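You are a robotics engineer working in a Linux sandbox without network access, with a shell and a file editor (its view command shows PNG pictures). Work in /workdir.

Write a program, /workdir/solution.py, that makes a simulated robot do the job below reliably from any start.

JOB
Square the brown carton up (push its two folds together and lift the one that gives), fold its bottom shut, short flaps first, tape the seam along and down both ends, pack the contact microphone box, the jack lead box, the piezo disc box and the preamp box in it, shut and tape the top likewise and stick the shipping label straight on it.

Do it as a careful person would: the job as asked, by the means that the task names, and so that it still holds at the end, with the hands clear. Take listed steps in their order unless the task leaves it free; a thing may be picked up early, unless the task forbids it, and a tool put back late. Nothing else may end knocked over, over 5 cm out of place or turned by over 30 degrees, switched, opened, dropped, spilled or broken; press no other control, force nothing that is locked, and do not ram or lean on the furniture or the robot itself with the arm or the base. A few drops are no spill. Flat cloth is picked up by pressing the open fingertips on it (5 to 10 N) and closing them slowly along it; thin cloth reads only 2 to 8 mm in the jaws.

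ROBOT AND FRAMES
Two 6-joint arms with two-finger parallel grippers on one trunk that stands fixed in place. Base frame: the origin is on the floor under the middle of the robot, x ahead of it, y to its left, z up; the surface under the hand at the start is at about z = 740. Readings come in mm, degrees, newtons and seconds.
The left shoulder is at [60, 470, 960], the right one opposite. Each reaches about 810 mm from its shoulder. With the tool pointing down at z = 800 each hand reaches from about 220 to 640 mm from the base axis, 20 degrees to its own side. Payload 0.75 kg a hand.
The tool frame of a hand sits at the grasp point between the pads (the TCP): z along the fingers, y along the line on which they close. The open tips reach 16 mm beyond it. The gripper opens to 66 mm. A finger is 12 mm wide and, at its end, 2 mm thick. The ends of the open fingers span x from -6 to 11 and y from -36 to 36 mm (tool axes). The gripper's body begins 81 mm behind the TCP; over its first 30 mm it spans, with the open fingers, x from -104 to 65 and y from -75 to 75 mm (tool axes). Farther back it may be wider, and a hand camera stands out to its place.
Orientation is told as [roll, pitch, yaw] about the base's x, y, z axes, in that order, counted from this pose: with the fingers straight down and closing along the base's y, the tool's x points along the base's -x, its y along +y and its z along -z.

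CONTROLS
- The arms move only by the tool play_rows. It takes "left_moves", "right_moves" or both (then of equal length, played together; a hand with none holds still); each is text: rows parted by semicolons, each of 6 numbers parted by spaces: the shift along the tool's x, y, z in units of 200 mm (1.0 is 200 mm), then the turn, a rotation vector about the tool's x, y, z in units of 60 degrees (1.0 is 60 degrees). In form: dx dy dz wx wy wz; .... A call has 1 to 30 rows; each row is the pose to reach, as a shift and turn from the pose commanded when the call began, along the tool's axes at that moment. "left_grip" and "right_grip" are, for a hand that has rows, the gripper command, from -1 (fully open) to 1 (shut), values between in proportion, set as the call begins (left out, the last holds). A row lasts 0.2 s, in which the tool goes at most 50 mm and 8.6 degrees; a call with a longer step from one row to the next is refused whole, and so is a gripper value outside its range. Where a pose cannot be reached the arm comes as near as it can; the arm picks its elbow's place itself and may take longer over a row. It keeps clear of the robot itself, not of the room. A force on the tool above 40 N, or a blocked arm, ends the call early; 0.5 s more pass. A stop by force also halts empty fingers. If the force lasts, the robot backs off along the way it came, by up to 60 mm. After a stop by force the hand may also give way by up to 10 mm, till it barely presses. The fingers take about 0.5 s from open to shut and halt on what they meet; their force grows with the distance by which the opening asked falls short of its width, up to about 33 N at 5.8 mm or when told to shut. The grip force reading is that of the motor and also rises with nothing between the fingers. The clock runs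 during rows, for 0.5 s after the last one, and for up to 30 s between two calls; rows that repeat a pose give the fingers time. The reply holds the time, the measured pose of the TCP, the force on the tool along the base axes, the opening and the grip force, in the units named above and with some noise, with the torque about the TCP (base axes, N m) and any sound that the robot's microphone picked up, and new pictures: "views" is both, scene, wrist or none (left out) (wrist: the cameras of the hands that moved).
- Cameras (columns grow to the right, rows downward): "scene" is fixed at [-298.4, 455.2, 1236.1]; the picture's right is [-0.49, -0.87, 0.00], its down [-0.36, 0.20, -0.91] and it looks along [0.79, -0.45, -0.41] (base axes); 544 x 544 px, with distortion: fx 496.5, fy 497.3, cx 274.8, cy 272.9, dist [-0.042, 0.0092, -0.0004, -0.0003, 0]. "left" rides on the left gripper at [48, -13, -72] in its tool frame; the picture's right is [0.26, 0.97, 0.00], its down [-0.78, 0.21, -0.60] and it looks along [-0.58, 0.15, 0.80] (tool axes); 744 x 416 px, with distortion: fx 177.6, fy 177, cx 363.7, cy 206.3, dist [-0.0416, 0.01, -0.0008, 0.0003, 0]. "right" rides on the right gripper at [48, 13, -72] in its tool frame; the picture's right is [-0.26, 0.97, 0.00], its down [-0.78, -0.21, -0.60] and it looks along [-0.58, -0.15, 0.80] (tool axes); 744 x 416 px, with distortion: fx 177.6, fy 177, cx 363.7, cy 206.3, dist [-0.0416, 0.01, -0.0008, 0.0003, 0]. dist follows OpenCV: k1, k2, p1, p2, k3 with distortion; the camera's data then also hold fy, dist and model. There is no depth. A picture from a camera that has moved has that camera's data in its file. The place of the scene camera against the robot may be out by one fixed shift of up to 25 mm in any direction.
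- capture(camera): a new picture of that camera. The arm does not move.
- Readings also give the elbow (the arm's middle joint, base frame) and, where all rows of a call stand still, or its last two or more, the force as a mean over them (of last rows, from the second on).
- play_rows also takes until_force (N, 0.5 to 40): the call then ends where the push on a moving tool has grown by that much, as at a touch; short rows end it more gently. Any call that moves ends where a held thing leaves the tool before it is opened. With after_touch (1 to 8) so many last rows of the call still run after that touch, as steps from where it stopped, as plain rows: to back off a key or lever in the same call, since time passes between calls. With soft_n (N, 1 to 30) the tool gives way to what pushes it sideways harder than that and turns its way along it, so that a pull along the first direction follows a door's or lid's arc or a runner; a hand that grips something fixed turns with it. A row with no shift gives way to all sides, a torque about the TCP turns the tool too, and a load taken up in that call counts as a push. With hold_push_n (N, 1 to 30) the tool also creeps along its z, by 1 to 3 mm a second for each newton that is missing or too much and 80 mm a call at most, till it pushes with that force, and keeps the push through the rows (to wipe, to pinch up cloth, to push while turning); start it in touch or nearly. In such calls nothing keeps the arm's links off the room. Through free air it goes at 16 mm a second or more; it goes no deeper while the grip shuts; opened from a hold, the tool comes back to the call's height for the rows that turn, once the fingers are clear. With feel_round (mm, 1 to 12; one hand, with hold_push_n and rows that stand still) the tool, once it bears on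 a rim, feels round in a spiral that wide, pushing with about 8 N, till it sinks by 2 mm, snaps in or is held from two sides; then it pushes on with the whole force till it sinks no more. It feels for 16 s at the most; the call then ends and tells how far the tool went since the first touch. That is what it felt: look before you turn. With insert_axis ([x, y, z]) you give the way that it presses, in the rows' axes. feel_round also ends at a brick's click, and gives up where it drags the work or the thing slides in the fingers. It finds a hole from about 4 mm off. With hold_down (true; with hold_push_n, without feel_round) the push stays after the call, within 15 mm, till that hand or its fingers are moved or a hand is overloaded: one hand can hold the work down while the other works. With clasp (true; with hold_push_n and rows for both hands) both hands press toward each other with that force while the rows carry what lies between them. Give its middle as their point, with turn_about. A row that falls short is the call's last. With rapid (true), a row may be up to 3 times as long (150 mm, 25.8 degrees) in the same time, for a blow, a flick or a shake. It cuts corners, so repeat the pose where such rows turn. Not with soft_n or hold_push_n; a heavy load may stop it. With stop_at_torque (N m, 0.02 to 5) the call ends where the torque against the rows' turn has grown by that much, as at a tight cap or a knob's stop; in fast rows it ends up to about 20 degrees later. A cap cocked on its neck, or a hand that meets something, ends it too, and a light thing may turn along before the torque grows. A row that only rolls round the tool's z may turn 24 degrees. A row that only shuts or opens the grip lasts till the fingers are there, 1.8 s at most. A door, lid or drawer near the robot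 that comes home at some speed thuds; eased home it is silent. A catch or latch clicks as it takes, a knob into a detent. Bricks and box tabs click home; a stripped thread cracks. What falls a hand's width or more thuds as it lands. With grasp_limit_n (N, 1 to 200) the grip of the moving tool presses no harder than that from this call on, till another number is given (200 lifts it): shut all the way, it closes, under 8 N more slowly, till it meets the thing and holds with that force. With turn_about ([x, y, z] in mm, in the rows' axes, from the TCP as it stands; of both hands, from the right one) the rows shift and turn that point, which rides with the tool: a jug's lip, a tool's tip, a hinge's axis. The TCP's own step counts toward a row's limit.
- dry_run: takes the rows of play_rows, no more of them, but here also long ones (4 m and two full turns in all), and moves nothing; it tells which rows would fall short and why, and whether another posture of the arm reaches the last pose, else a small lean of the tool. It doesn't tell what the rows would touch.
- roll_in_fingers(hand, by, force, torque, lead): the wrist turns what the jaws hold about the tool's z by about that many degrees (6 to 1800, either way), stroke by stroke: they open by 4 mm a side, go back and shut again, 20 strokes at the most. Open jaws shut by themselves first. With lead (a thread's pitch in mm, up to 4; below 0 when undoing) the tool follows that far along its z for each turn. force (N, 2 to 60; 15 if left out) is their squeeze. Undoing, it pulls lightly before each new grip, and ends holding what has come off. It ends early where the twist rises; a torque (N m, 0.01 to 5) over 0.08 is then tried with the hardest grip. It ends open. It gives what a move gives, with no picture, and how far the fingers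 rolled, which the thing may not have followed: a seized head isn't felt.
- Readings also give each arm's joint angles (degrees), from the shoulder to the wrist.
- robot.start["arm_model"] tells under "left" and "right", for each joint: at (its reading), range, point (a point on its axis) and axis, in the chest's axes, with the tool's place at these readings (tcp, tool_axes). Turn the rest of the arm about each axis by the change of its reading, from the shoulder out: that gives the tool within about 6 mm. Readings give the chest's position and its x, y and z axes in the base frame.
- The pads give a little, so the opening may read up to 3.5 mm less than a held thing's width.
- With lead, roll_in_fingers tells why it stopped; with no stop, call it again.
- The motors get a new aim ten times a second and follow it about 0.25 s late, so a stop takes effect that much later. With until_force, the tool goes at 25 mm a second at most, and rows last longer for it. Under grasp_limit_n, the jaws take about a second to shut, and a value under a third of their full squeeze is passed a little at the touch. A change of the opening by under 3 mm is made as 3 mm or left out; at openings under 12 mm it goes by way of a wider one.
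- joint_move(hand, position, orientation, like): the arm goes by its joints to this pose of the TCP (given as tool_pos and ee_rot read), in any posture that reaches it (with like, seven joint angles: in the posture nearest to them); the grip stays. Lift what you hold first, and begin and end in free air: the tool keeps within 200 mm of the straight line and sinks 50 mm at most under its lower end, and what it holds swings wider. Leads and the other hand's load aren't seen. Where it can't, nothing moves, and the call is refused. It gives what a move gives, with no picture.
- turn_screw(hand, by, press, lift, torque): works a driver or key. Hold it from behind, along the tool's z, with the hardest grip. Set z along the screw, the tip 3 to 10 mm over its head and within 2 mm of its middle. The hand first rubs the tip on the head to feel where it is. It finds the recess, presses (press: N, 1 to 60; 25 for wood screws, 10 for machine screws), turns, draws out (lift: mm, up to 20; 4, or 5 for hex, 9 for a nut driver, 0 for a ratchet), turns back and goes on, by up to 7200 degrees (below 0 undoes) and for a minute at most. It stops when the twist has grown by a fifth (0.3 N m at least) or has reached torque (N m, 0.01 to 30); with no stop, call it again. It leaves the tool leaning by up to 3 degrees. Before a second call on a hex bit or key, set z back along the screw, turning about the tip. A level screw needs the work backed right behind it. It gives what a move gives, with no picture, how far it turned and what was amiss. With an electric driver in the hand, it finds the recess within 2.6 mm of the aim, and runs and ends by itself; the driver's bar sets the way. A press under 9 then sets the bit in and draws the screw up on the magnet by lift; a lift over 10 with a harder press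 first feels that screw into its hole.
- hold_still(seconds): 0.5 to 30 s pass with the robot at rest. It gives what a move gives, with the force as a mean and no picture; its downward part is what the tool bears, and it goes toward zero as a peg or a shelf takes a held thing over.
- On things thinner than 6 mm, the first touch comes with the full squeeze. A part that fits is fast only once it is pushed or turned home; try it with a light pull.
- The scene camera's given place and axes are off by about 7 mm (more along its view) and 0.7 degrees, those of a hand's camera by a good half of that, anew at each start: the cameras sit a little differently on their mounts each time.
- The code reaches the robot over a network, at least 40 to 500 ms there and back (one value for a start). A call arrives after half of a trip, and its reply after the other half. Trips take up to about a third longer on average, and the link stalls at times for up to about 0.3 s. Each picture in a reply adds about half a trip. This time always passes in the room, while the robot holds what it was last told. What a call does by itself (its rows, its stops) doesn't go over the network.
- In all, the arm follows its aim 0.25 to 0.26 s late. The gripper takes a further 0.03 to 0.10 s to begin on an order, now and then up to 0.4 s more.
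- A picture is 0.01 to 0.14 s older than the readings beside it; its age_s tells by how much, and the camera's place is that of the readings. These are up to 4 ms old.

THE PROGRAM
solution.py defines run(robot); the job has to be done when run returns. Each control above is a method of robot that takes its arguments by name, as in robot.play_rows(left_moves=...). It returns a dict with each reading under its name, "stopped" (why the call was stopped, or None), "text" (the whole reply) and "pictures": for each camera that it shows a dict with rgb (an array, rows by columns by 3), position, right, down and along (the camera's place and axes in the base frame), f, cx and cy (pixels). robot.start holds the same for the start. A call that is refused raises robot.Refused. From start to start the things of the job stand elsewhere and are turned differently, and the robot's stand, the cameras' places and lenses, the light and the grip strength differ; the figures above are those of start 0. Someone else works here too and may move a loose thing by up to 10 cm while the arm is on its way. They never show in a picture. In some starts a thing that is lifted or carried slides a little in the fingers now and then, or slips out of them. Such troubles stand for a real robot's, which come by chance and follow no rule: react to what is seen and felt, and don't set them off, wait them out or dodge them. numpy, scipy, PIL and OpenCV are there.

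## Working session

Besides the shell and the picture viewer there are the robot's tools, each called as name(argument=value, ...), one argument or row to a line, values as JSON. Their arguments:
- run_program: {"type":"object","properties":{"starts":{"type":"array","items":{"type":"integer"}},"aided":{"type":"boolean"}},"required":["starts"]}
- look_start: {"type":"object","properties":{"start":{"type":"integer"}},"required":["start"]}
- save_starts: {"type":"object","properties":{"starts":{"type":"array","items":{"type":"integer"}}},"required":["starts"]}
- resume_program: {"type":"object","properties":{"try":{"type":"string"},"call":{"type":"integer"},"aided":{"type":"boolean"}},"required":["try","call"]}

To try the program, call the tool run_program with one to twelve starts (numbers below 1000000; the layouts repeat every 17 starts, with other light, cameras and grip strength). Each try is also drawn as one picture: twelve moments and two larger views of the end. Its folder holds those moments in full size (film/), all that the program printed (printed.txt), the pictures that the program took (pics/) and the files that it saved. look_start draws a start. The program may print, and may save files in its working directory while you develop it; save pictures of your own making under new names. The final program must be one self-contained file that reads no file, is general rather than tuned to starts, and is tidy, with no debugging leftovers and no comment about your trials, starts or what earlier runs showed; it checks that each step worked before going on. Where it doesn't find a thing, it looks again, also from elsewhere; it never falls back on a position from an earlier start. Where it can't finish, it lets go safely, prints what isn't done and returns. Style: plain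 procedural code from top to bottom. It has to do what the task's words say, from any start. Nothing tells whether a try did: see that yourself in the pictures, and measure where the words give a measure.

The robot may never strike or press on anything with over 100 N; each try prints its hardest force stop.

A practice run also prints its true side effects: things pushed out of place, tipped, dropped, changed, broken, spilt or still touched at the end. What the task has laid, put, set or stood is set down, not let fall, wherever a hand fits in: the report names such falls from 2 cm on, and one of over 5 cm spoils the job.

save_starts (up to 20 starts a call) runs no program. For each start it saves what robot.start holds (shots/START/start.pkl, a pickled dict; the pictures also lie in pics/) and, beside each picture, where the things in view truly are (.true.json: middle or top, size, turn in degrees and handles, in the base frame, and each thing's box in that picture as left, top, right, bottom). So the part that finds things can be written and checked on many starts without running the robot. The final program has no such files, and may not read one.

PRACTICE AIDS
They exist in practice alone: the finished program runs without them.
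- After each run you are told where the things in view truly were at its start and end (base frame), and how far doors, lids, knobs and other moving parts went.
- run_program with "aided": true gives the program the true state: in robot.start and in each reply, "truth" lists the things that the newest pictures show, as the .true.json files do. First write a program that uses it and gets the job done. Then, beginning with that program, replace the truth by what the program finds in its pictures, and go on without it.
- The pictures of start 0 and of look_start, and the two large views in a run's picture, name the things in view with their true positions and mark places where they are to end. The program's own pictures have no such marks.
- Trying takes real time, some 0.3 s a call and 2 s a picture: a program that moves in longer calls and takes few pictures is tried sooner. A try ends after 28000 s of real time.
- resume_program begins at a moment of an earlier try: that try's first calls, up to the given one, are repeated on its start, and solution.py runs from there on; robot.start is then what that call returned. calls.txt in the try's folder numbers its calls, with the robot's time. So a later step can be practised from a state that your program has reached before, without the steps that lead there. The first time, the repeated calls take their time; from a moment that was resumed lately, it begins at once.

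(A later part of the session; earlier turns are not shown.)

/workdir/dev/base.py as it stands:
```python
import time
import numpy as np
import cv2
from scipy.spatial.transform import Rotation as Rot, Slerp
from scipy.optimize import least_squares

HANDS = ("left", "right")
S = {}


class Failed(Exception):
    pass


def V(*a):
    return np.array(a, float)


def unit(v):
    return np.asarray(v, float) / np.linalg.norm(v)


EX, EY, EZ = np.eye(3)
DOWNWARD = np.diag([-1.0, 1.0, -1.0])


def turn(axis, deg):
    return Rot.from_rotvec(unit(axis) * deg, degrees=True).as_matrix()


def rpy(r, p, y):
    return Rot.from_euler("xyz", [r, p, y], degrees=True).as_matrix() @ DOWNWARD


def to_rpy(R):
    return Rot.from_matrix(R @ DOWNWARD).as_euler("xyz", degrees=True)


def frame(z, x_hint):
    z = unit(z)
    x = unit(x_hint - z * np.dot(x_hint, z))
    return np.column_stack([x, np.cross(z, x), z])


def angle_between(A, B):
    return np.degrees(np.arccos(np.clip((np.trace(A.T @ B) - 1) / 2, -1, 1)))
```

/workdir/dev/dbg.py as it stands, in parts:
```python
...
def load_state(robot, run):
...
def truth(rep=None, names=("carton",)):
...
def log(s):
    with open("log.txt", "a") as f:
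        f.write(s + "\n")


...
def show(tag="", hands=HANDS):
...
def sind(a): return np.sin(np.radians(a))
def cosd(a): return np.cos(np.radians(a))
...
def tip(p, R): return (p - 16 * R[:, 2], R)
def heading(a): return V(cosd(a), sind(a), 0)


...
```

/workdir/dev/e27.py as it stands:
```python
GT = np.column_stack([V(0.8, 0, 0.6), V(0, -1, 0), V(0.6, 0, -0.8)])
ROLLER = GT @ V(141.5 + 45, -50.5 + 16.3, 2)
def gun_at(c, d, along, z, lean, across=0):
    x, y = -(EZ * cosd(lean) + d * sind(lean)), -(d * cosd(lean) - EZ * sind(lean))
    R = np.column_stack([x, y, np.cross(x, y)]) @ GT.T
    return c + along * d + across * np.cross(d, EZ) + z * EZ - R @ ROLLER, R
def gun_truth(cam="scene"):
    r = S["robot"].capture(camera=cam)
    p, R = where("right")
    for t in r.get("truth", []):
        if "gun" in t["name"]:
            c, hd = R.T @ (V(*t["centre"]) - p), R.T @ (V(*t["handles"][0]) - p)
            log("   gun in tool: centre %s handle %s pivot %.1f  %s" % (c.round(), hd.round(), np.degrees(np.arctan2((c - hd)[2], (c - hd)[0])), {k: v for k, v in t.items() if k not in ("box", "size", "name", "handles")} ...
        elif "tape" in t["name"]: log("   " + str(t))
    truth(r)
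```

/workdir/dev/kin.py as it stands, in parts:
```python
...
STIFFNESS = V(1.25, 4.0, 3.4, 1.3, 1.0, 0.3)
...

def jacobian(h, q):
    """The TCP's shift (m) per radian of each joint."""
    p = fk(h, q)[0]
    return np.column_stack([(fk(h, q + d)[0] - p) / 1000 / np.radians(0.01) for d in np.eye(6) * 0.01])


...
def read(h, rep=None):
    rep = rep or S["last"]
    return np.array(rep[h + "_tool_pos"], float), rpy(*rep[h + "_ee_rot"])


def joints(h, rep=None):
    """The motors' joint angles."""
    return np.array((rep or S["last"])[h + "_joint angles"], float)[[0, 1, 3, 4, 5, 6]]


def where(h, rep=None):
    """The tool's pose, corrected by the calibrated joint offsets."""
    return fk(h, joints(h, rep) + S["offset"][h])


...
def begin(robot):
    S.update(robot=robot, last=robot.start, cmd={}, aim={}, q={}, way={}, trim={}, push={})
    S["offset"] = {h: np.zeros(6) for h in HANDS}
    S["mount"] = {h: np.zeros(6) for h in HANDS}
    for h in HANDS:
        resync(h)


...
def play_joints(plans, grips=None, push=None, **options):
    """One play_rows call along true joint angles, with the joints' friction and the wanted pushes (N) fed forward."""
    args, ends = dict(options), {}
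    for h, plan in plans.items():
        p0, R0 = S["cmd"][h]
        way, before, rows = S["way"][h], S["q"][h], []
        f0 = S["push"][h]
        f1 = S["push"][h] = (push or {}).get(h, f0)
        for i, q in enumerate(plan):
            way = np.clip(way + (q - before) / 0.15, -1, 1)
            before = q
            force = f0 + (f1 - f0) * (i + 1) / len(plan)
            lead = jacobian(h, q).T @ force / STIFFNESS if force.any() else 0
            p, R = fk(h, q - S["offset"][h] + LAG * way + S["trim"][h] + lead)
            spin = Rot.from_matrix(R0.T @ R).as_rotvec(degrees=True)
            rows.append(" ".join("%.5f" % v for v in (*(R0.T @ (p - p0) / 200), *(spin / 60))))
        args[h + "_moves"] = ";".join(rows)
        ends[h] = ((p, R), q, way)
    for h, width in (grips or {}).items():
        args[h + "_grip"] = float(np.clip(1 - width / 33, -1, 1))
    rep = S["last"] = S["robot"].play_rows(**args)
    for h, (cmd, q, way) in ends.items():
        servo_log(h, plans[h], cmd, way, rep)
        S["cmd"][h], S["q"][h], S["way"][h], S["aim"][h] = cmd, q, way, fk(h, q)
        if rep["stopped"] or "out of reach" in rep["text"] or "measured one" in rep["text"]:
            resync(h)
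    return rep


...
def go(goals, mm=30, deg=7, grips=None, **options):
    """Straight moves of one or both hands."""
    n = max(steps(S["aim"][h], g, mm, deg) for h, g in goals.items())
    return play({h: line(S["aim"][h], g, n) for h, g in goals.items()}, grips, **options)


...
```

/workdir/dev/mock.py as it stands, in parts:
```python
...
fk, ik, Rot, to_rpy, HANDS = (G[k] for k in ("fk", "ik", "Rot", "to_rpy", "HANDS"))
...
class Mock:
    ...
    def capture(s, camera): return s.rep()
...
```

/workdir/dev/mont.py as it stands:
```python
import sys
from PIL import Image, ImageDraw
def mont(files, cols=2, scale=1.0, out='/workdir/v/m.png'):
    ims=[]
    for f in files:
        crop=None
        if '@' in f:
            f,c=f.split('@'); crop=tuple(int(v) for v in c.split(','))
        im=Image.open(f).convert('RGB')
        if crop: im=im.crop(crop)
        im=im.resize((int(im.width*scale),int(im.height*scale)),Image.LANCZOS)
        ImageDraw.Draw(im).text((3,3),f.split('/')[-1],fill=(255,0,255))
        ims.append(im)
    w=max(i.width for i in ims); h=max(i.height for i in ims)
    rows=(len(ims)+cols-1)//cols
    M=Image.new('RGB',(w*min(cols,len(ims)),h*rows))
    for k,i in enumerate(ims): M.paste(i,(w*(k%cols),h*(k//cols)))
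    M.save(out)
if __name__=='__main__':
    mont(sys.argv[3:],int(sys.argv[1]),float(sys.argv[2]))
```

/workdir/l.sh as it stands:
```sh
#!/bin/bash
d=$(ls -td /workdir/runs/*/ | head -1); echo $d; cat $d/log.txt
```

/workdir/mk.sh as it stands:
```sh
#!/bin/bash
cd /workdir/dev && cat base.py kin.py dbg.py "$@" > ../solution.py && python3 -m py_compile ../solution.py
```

View /workdir/v/m.png

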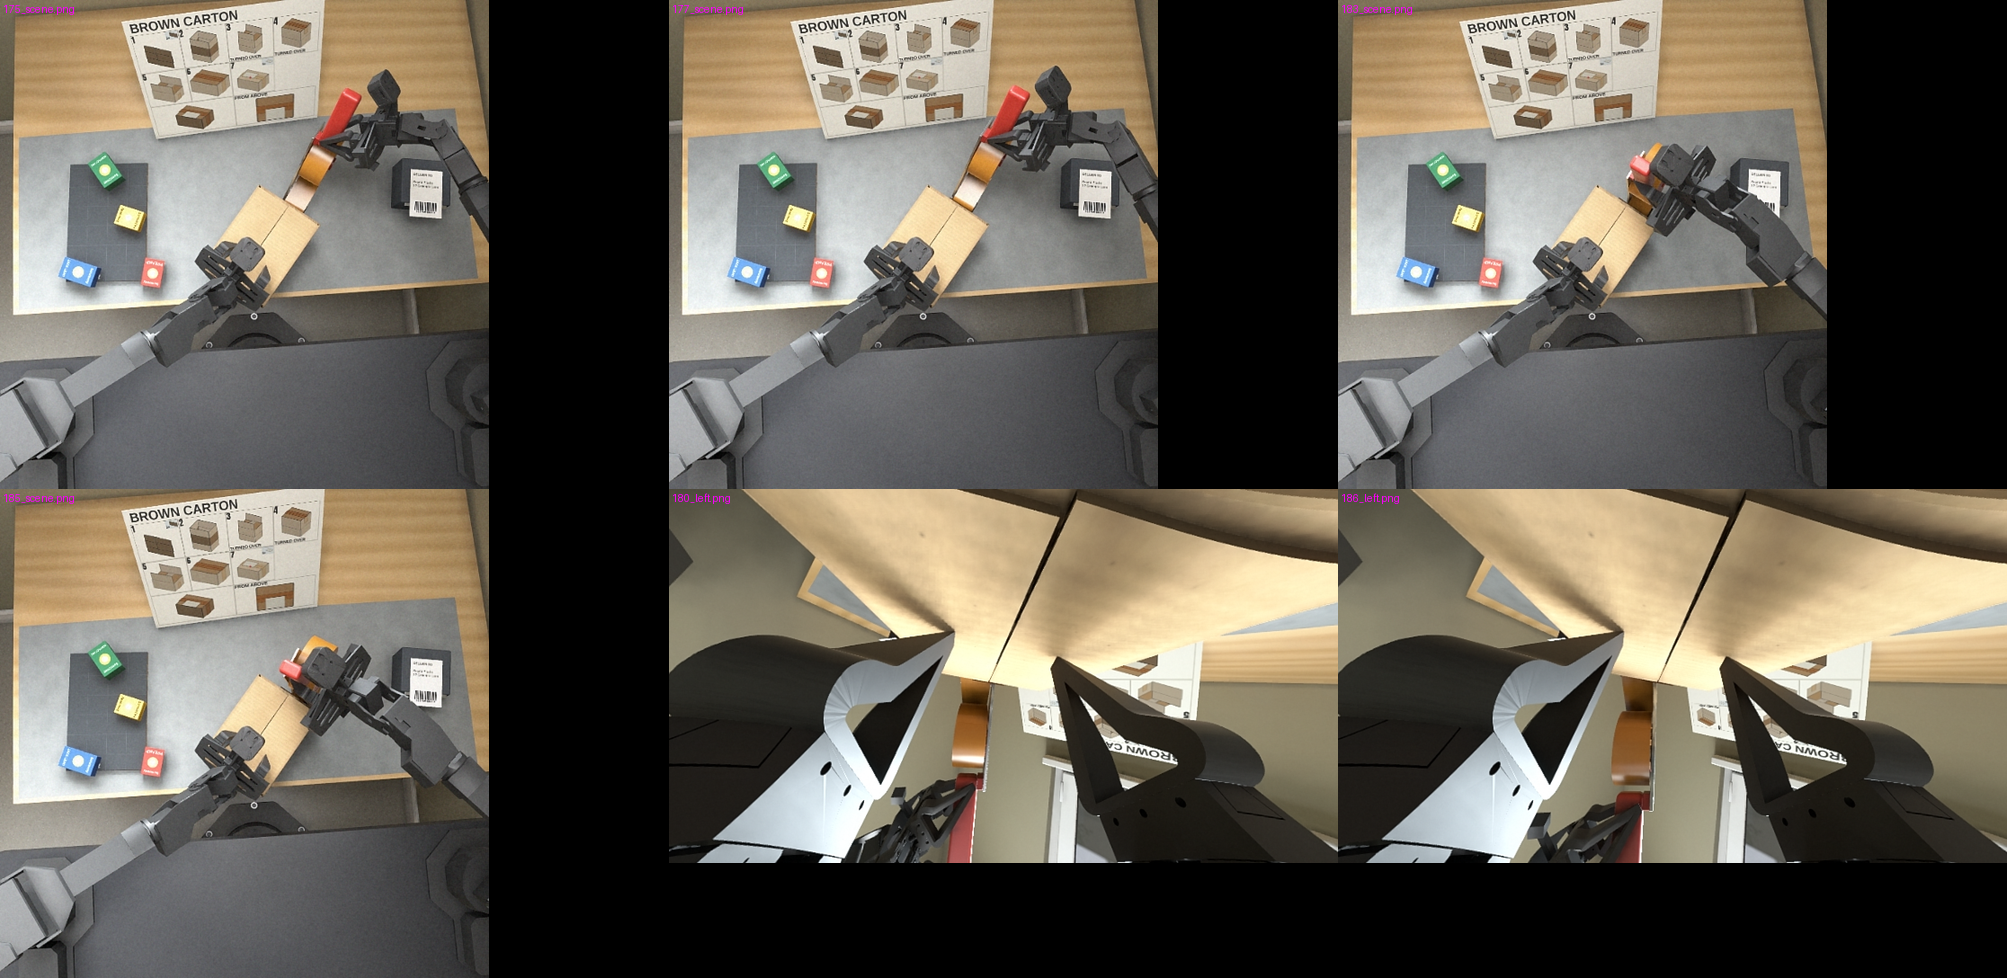

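```bash
cd /workdir
cd dev; python3 - <<'EOF'
s=open('kin.py').read()
s=s.replace('''def jacobian(h, q):
    """The TCP's shift (m) per radian of each joint."""
    p = fk(h, q)[0]
    return np.column_stack([(fk(h, q + d)[0] - p) / 1000 / np.radians(0.01) for d in np.eye(6) * 0.01])
''','''def yielding(h, q, force, point):
    """By how many degrees the joints give way when a point of the tool exerts this force."""
    if not force.any():
        return np.zeros(6)
    p, R = fk(h, q)
    moved = [fk(h, q + d) for d in np.eye(6) * 0.01]
    shifts = np.array([a - p + (A - R) @ point for a, A in moved])
    return shifts @ force / 1000 / np.radians(0.01) / STIFFNESS
''')
s=s.replace('''            lead = jacobian(h, q).T @ force / STIFFNESS if force.any() else 0
''','''            lead = yielding(h, q, force, S["point"][h]) + yielding(h, q, *S["weight"][h])
''')
s=s.replace('''    S["offset"] = {h: np.zeros(6) for h in HANDS}
''','''    S["offset"] = {h: np.zeros(6) for h in HANDS}
    S["point"] = {h: np.zeros(3) for h in HANDS}
    S["weight"] = {h: (np.zeros(3), np.zeros(3)) for h in HANDS}
''')
open('kin.py','w').write(s)
s=open('e27.py').read()
s=s[:s.index("def gun_truth")]+'''def gun_truth(cam="scene", c=None, d=None):
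    r = S["robot"].capture(camera=cam)
    p, R = where("right")
    c, d = S["carton"]
    C = np.column_stack([d, np.cross(d, EZ), EZ])
    for t in r.get("truth", []):
        if "gun" in t["name"]:
            g, hd = V(*t["centre"]), V(*t["handles"][0])
            a = unit(g - hd); z = R @ GT[:, 2]; z = unit(z - a * (z @ a))
            x = turn(z, -9.94) @ a
            roller = g + 141.5 * x - 50.5 * np.cross(z, x)
            log("   roller true %s read %s lean %.0f tip %.1f yaw %.1f" % ((C.T @ (roller - c)).round(), (C.T @ (p + R @ ROLLER - c)).round(), np.degrees(np.arctan2(-x @ d, -x[2])), np.degrees(np.arcsin(z[2])), np.degrees(np.arcsin(z @ d))))
        elif "tape" in t["name"]: log("   " + str(t))
    truth(r)

def trim(h, normal=None, gain=0.8):
    """Correct the commands by the error that is left, but for its part along the contact's normal."""
    (p, R), (pm, Rm), point = S["aim"][h], where(h), S["point"][h]
    if normal is not None:
        p = p + normal * (normal @ (pm + Rm @ point - p - R @ point))
    q = ik(h, p, R, S["q"][h])
    S["trim"][h] = S["trim"][h] + gain * np.clip(q - S["offset"][h] - joints(h), -4, 4)
'''
open('e27.py','w').write(s)
EOF
cat > e29.py <<'EOF'
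def run(robot):
    load_state(robot, "041_start2")
    c, d = S["carton"] = V(396, -22, 0), heading(141)
    S["point"]["right"], S["weight"]["right"], S["trim"]["right"] = ROLLER, (3.5 * EZ, GT @ V(70, 16, 0)), np.zeros(6)
    def to(along, z, lean, fd=0, fz=0, mm=8, normal=None, cam="scene", **k):
        go({"right": gun_at(c, d, along, z, lean)}, mm=mm, deg=4, push={"right": fd * d - fz * EZ}, **k); show("%s %s %s" % (along, z, lean), ["right"])
        gun_truth(cam); trim("right", normal); log("   trim %s" % S["trim"]["right"].round(1))
    to(-150, 860, -40, mm=15); to(-135, 860, -40)
    to(-121, 860, -40, 6, mm=4, normal=d)
    to(-121, 885, -40, 6, -2, mm=4, normal=d)
    to(-121, 912, -35, 5, -3, mm=4, normal=d)
    to(-117, 932, -30, 0, -3, mm=4)
    to(-95, 932, -25, 3, 0, mm=4, cam="left")
    to(-90, 926, -20, 3, 10, mm=3, normal=EZ)
    to(-60, 926, -15, 3, 10, mm=4, normal=EZ)
    to(-30, 926, -15, 3, 10, mm=4, normal=EZ); gun_truth("left")
EOF
cd ..; ./mk.sh e27.py e29.py; python3 dev/mock.py 041 223.7 2>&1 | tail -8
```

```text
state /workdir/runs/041_start2/state_00223.7.pkl time 223.7
mock ok: 10 calls, t=245
```

resume_program(
  try="041_start2",
  call=121,
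  aided=true,
)

```text
start 2: the program ran to its end; ended at 248 s after 21 calls; force stops 0; side effects: pk carton back bottom is still touched; pk carton front bottom is still touched; pk gun is still touched; picture: runs/043_start2/film.png
truly, at the start (base frame, mm): contact microphone box middle [626.0, 345.0, 767.0], turned 122.0 degrees; brown carton inside top [432.0, 85.0, 818.0], turned -90.0 degrees; jack lead box middle [378.0, 418.0, 765.0], turned 158.0 degrees; piezo disc box middle [503.0, 290.0, 763.0], turned -22.0 degrees; preamp box middle [370.0, 242.0, 762.0], turned 78.0 degrees; shipping label middle [504.0, -426.0, 815.0], turned -98.0 degrees; brown carton back bottom flap middle [388.0, -65.0, 751.0], turned to 0.0 degrees (shut 90.0, open 0.0); brown carton front bottom flap middle [388.0, 85.0, 742.0], turned to 0.0 degrees (shut 90.0, open 0.0); brown carton left bottom flap middle [392.0, 115.0, 748.0], turned to 0.0 degrees (shut 90.0, open 0.0); order board middle [503.0, 354.0, 744.0], turned -93.0 degrees; brown carton back wall middle [475.0, -65.0, 751.0], turned to 178.0 degrees (shut 90.0, open 0.0); brown carton left wall middle [475.0, 115.0, 748.0], turned to 2.0 degrees (shut 90.0, open 0.0); brown carton left top flap middle [557.0, 115.0, 748.0], turned to 0.0 degrees (shut 90.0, open 0.0); brown carton back top flap middle [561.0, -65.0, 751.0], turned to 0.0 degrees (shut 90.0, open 0.0); brown carton front top flap middle [561.0, 85.0, 742.0], turned to 0.0 degrees (shut 90.0, open 0.0); red tape gun middle [498.0, -258.0, 769.0], turned 6.0 degrees
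truly, at the end (base frame, mm): brown carton middle [350.0, -82.0, 864.0], turned -39.0 degrees; contact microphone box middle [626.0, 345.0, 767.0], turned 122.0 degrees; brown carton inside top [398.0, -22.0, 906.0], turned -39.0 degrees; jack lead box middle [378.0, 418.0, 765.0], turned 158.0 degrees; piezo disc box middle [503.0, 290.0, 763.0], turned -22.0 degrees; preamp box middle [365.0, 241.0, 762.0], turned 78.0 degrees; shipping label middle [504.0, -426.0, 815.0], turned -98.0 degrees; brown carton left bottom flap middle [344.0, 23.0, 907.0], turned to 91.2 degrees (shut 90.0, open 0.0); brown carton back bottom flap middle [420.0, 10.0, 912.0], turned to 90.4 degrees (shut 90.0, open 0.0); brown carton front bottom flap middle [374.0, -52.0, 912.0], turned to 90.4 degrees (shut 90.0, open 0.0); red tape gun middle [487.0, -91.0, 1046.0], turned 142.0 degrees; brown carton left wall middle [314.0, 46.0, 864.0], turned to 91.2 degrees (shut 90.0, open 0.0); brown carton back wall middle [444.0, 40.0, 864.0], turned to 88.8 degrees (shut 90.0, open 0.0); brown carton right bottom flap middle [450.0, -65.0, 907.0], turned to 92.0 degrees (shut 90.0, open 0.0); brown carton right wall middle [480.0, -88.0, 864.0], turned to 91.2 degrees (shut 90.0, open 0.0); order board middle [503.0, 354.0, 744.0], turned -93.0 degrees
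truly, parts that move: brown carton back bottom flap turns from 90 (shut) to 0 (open) degrees: 0 at the start, 0 to 90.4 on the way, 90.4 at the end; brown carton front bottom flap turns from 90 (shut) to 0 (open) degrees: 0 at the start, 0 to 90.4 on the way, 90.4 at the end; brown carton left bottom flap turns from 90 (shut) to 0 (open) degrees: 0 at the start, 0 to 91.2 on the way, 91.2 at the end; brown carton back wall turns from 90 (shut) to 0 (open) degrees: 178 at the start, 88.8 to 178 on the way, 88.8 at the end; brown carton left wall turns from 90 (shut) to 0 (open) degrees: 2 at the start, 2 to 91.2 on the way, 91.2 at the end; brown carton left top flap turns from 90 (shut) to 0 (open) degrees: 0 at the start, 0 to 0 on the way, 0 at the end; brown carton back top flap turns from 90 (shut) to 0 (open) degrees: 0 at the start, 0 to 0 on the way, 0 at the end; brown carton front top flap turns from 90 (shut) to 0 (open) degrees: 0 at the start, 0 to 0 on the way, 0 at the end
state /workdir/runs/041_start2/state_00223.7.pkl time 223.7
```

```bash
cd /workdir; ./l.sh | grep -v '^\[\|truth' | cut -c1-200; python3 dev/mont.py 2 1.0 $(ls runs/043_start2/pics/*scene.png | tail -1) $(ls runs/043_start2/pics/*left.png | tail -1)
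```

```text
/workdir/runs/043_start2/
-150 860 -40 t=225.9  | r [629,-209,980] off [2,-2,0] F [-1,0,-2] w 21.9
   roller true [-156.   -1.  860.] read [-153.   -0.  859.] lean -39 tip 1.4 yaw -1.2
   trim [ 0.2 -0.3  0.4 -0.  -0.2  0.4]
-135 860 -40 t=227.0  | r [615,-195,969] off [-1,3,-12] F [15,2,-7] w 21.9
   roller true [-132.   -2.  853.] read [-131.   -2.  851.] lean -41 tip 2.6 yaw -1.3
   trim [-0.  -1.4  0.8  0.2 -0.6  0. ]
-121 860 -40 t=228.8  | r [599,-188,982] off [-5,0,1] F [12,-1,-6] w 21.9
   roller true [-122.   -3.  858.] read [-116.   -4.  862.] lean -38 tip 1.1 yaw -1.1
   trim [ 0.3 -1.2  0.6  0.  -1.2  0.3]
   !! heard: rip
-121 885 -40 t=231.0  | r [600,-182,1008] off [-5,6,2] F [8,-2,-10] w 21.9
   roller true [-121.    1.  882.] read [-113.    0.  887.] lean -37 tip 1.0 yaw -1.6
   trim [ 0.3 -1.9  1.9  0.2 -2.2  0.1]
   !! heard: rip, rip
-121 912 -35 t=233.9  | r [584,-166,1055] off [-12,16,10] F [11,2,-5] w 21.9
   roller true [-94.   8. 926.] read [-95.   7. 929.] lean -35 tip 1.3 yaw -0.2
   trim [ 0.9 -3.2  5.  -0.3 -3.9 -2.7]
-117 932 -30 t=236.5  | r [576,-170,1076] off [-8,2,-1] F [5,1,-8] w 21.9
   roller true [-119.    3.  927.] read [-113.    2.  929.] lean -27 tip -0.1 yaw 1.3
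   trim [ 0.2 -1.   1.8 -0.8 -0.8 -1.3]
-95 932 -25 t=239.4  | r [543,-140,1078] off [-13,9,-8] F [13,3,-2] w 21.9
   roller true [-80.  -6. 926.] read [-75.  -7. 927.] lean -25 tip 2.2 yaw -1.1
   trim [-0.9 -0.5  0.2 -0.9 -0.8 -1.9]
   !! heard: rip
-90 926 -20 t=241.6  | r [540,-141,1084] off [-1,-3,-6] F [8,2,4] w 21.9
   roller true [-87.   1. 924.] read [-91.  -5. 920.] lean -21 tip 0.2 yaw 0.5
   trim [-0.8 -0.1  0.  -0.  -1.1 -2.8]
   !! heard: rip, rip
-60 926 -15 t=244.9  | r [506,-111,1091] off [-1,-1,-6] F [6,1,5] w 21.9
   roller true [-54.   2. 925.] read [-59.  -3. 920.] lean -17 tip -0.3 yaw -0.0
   trim [-0.7  0.1 -0.2 -0.1 -1.4 -2.7]
   !! heard: rip
-30 926 -15 t=247.2  | r [483,-89,1092] off [-1,2,-6] F [8,3,8] w 21.9
   roller true [-25.   3. 925.] read [-30.  -0. 920.] lean -17 tip 0.1 yaw -0.3
   trim [-0.9 -0.   0.1  0.5 -1.6 -2.9]
   roller true [-25.   3. 925.] read [-30.  -0. 920.] lean -17 tip 0.1 yaw -0.3
```

View /workdir/v/m.png

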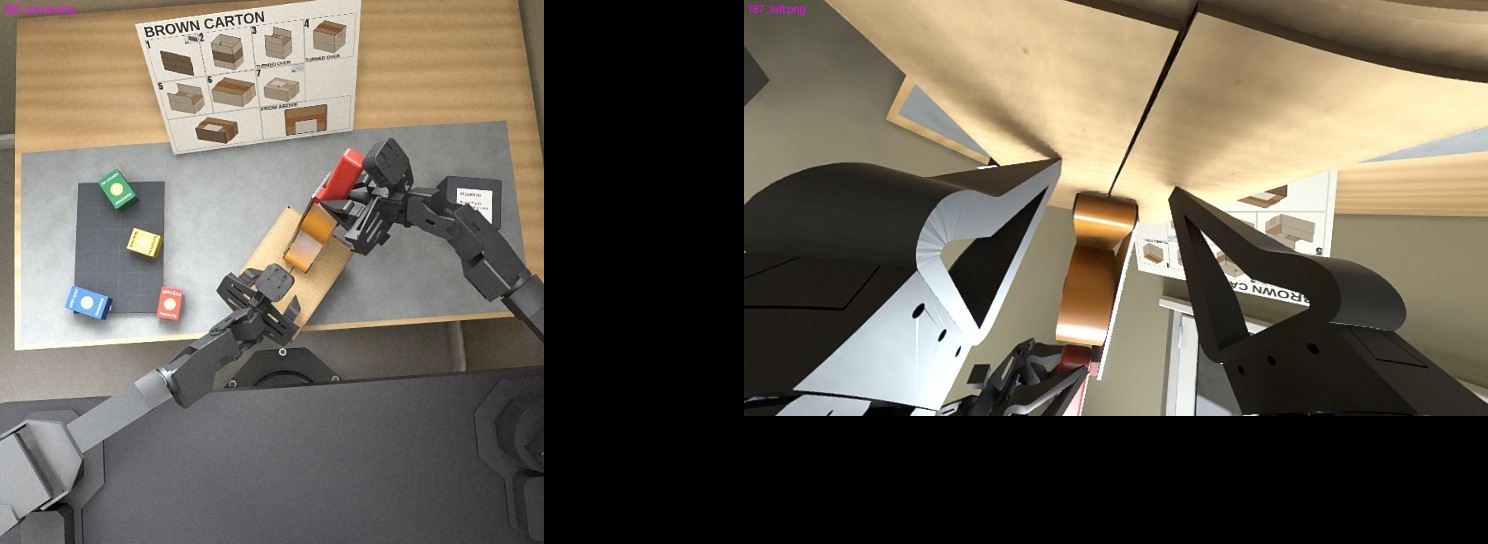

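```bash
cd /workdir; tail -3 runs/043_start2/calls.txt; cd dev; cat >> e27.py <<'EOF'

def to(along, z, lean, fd=0, fz=0, mm=8, normal=None, cam="scene", gain=0.8, **k):
    c, d = S["carton"]
    go({"right": gun_at(c, d, along, z, lean)}, mm=mm, deg=4, push={"right": fd * d - fz * EZ}, **k); show("%s %s %s" % (along, z, lean), ["right"])
    gun_truth(cam); trim("right", normal, gain)
EOF
cat > e30.py <<'EOF'
def run(robot):
    load_state(robot, "043_start2")
    c, d = S["carton"]
    v = np.cross(d, EZ)
    p, R = S["aim"]["left"]
    go({"left": (p + 20 * d + 25 * EZ, R)}, mm=6, push={"left": np.zeros(3)}, views="both"); truth()
    w = heading(68)
    RL = frame(-w * sind(52) - EZ * cosd(52), w)
    side = tip(c + 15 * d + 56 * v + 918 * EZ, RL)
    go({"left": (p + 60 * d + 50 * v + 45 * EZ, R)}, mm=15)
    go({"left": (side[0] + 25 * EZ + 10 * v, RL)}, mm=15)
    go({"left": side}, mm=8, push={"left": -14 * EZ}, views="both"); show("side", ["left"]); truth()
    to(30, 926, -10, 3, 10, mm=6, normal=EZ)
    to(80, 926, 15, 3, 8, mm=6, normal=EZ)
    to(104, 926, 35, 3, 4, mm=4, normal=EZ, cam="left")
    to(124, 922, 50, 2, 2, mm=4, gain=0)
    to(121, 895, 60, -5, 3, mm=4, normal=d)
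    to(121, 862, 60, -6, 3, mm=4, normal=d)
    for lean in (48, 36, 24):
        to(121, 862, lean, -6, 0, mm=4, normal=d)
EOF
cd ..; ./mk.sh e27.py e30.py; python3 dev/mock.py 043 247.2 2>&1 | tail -8
```

```text
140 247.2 s play_rows
141 247.3 s capture
142 247.5 s capture
state /workdir/runs/043_start2/state_00247.2.pkl time 247.2
mock ok: 14 calls, t=286
```

resume_program(
  try="043_start2",
  call=140,
  aided=true,
)

```text
start 2: the program ran to its end; ended at 288 s after 23 calls; force stops 0; side effects: pk carton back is still touched; pk carton back bottom is still touched; pk gun is still touched; picture: runs/044_start2/film.png
truly, at the start (base frame, mm): contact microphone box middle [626.0, 345.0, 767.0], turned 122.0 degrees; brown carton inside top [432.0, 85.0, 818.0], turned -90.0 degrees; jack lead box middle [378.0, 418.0, 765.0], turned 158.0 degrees; piezo disc box middle [503.0, 290.0, 763.0], turned -22.0 degrees; preamp box middle [370.0, 242.0, 762.0], turned 78.0 degrees; shipping label middle [504.0, -426.0, 815.0], turned -98.0 degrees; brown carton back bottom flap middle [388.0, -65.0, 751.0], turned to 0.0 degrees (shut 90.0, open 0.0); brown carton front bottom flap middle [388.0, 85.0, 742.0], turned to 0.0 degrees (shut 90.0, open 0.0); brown carton left bottom flap middle [392.0, 115.0, 748.0], turned to 0.0 degrees (shut 90.0, open 0.0); order board middle [503.0, 354.0, 744.0], turned -93.0 degrees; brown carton back wall middle [475.0, -65.0, 751.0], turned to 178.0 degrees (shut 90.0, open 0.0); brown carton left wall middle [475.0, 115.0, 748.0], turned to 2.0 degrees (shut 90.0, open 0.0); brown carton left top flap middle [557.0, 115.0, 748.0], turned to 0.0 degrees (shut 90.0, open 0.0); brown carton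 back top flap middle [561.0, -65.0, 751.0], turned to 0.0 degrees (shut 90.0, open 0.0); brown carton front top flap middle [561.0, 85.0, 742.0], turned to 0.0 degrees (shut 90.0, open 0.0); red tape gun middle [498.0, -258.0, 769.0], turned 6.0 degrees
truly, at the end (base frame, mm): brown carton middle [341.0, -80.0, 864.0], turned -39.0 degrees; contact microphone box middle [626.0, 345.0, 767.0], turned 122.0 degrees; brown carton inside top [389.0, -20.0, 906.0], turned -39.0 degrees; jack lead box middle [378.0, 418.0, 765.0], turned 158.0 degrees; piezo disc box middle [503.0, 290.0, 763.0], turned -22.0 degrees; preamp box middle [365.0, 241.0, 762.0], turned 78.0 degrees; shipping label middle [504.0, -426.0, 815.0], turned -98.0 degrees; brown carton back bottom flap middle [411.0, 12.0, 912.0], turned to 90.4 degrees (shut 90.0, open 0.0); brown carton back wall middle [435.0, 41.0, 864.0], turned to 88.8 degrees (shut 90.0, open 0.0); red tape gun middle [293.0, 57.0, 1021.0], turned -53.0 degrees; brown carton left bottom flap middle [335.0, 25.0, 908.0], turned to 90.9 degrees (shut 90.0, open 0.0); brown carton right bottom flap middle [440.0, -63.0, 907.0], turned to 91.9 degrees (shut 90.0, open 0.0); brown carton front bottom flap middle [365.0, -50.0, 912.0], turned to 90.3 degrees (shut 90.0, open 0.0); brown carton left wall middle [305.0, 49.0, 864.0], turned to 91.3 degrees (shut 90.0, open 0.0); brown carton back top flap middle [435.0, 41.0, 778.0], turned to 0.1 degrees (shut 90.0, open 0.0); brown carton right wall middle [471.0, -87.0, 864.0], turned to 91.2 degrees (shut 90.0, open 0.0)
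truly, parts that move: brown carton back bottom flap turns from 90 (shut) to 0 (open) degrees: 0 at the start, 0 to 90.4 on the way, 90.4 at the end; brown carton front bottom flap turns from 90 (shut) to 0 (open) degrees: 0 at the start, 0 to 90.4 on the way, 90.3 at the end; brown carton left bottom flap turns from 90 (shut) to 0 (open) degrees: 0 at the start, 0 to 91.2 on the way, 90.9 at the end; brown carton back wall turns from 90 (shut) to 0 (open) degrees: 178 at the start, 88.8 to 178 on the way, 88.8 at the end; brown carton left wall turns from 90 (shut) to 0 (open) degrees: 2 at the start, 2 to 91.3 on the way, 91.3 at the end; brown carton left top flap turns from 90 (shut) to 0 (open) degrees: 0 at the start, 0 to 0 on the way, 0 at the end; brown carton back top flap turns from 90 (shut) to 0 (open) degrees: 0 at the start, 0 to 3.3 on the way, 0.1 at the end; brown carton front top flap turns from 90 (shut) to 0 (open) degrees: 0 at the start, 0 to 0 on the way, 0 at the end
state /workdir/runs/043_start2/state_00247.2.pkl time 247.2
```

```bash
cd /workdir; ./l.sh | sed 's/brown carton//; s/tilt 90//; s/lt=.*//; s/lw=.*//' | cut -c1-200; python3 dev/mont.py 3 0.8 $(ls runs/044_start2/pics/*scene.png | sed -n '1p;4p;$p') $(ls runs/044_start2/pics/*left.png | tail -3)
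```

```text
/workdir/runs/044_start2/
   truth: Kb=90 Kw=89  [344, -75, 864] yaw -39.0  fb=90 lb=91 
side t=254.9  | l [430,45,927] off [6,3,-1] F [7,-2,23] w 65.9
   truth: Kb=90 Kt=3 Kw=89  [343, -76, 864] yaw -39.0  fb=90 lb=91 
   !! heard: rip, rip
30 926 -10 t=258.2  | r [423,-41,1098] off [-3,3,-6] F [8,4,7] w 21.9
   roller true [ 38.   2. 925.] read [ 32.  -1. 920.] lean -12 tip 0.2 yaw -0.5
   truth: Kb=90 Kt=2 Kw=89  [342, -78, 864] yaw -39.0  fb=90 lb=91 
   !! heard: rip, rip, rip
80 926 15 t=263.4  | r [319,44,1112] off [-4,5,-3] F [-2,-9,1] w 21.9
   roller true [ 82.   4. 925.] read [ 83.   3. 924.] lean 15 tip 0.2 yaw -1.4
   truth: Kb=90 Kt=1 Kw=89  [341, -78, 864] yaw -39.0  fb=90 lb=91 
   !! heard: rip
104 926 35 t=269.4  | r [253,99,1095] off [-2,5,-3] F [1,-9,-2] w 21.9
   roller true [107.   6. 926.] read [108.   4. 923.] lean 34 tip 0.4 yaw -1.1
   truth: Kb=90 Kt=1 Kw=89  [341, -79, 864] yaw -39.0  fb=90 lb=91 
124 922 50 t=273.8  | r [207,134,1063] off [0,0,-5] F [0,-14,-6] w 21.9
   roller true [125.   2. 917.] read [126.  -1. 916.] lean 48 tip 0.3 yaw 0.8
   truth: Kb=90 Kt=1 Kw=89  [341, -79, 864] yaw -39.0  fb=90 lb=91 
   !! heard: rip
121 895 60 t=277.3  | r [198,143,1012] off [7,-4,-6] F [-3,-10,-4] w 23.2
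   roller true [129.  -8. 877.] read [116.  -3. 886.] lean 53 tip 1.1 yaw 5.0
   truth: Kb=90 Kt=1 Kw=89  [341, -79, 864] yaw -39.0  fb=90 lb=91 
   !! heard: rip
121 862 60 t=279.9  | r [196,142,980] off [5,-5,-5] F [-6,-2,-1] w 23.2
   roller true [128. -10. 845.] read [114.  -3. 856.] lean 53 tip 2.4 yaw 3.8
   truth: Kb=90 Kt=0 Kw=89  [341, -79, 864] yaw -39.0  fb=90 lb=91 
   !! heard: snap
121 862 48 t=282.7  | r [217,124,1007] off [4,-5,-5] F [-6,20,-7] w 24.0
   roller true [132. -14. 848.] read [109.  -2. 861.] lean 41 tip 4.0 yaw 3.8
   truth: Kb=90 Kt=0 Kw=89  [341, -79, 864] yaw -39.0  fb=90 lb=91 
121 862 36 t=285.5  | r [243,98,1042] off [3,-9,9] F [-6,18,-2] w 24.0
   roller true [136. -14. 864.] read [111.  -1. 871.] lean 27 tip 3.3 yaw 2.4
   truth: Kb=90 Kt=0 Kw=89  [341, -80, 864] yaw -39.0  fb=90 lb=91 
121 862 24 t=288.2  | r [270,79,1057] off [1,-5,10] F [-6,16,2] w 24.0
   roller true [145. -11. 872.] read [119.   1. 872.] lean 14 tip 3.4 yaw 1.6
   truth: Kb=90 Kt=0 Kw=89  [341, -80, 864] yaw -39.0  fb=90 lb=91 
```

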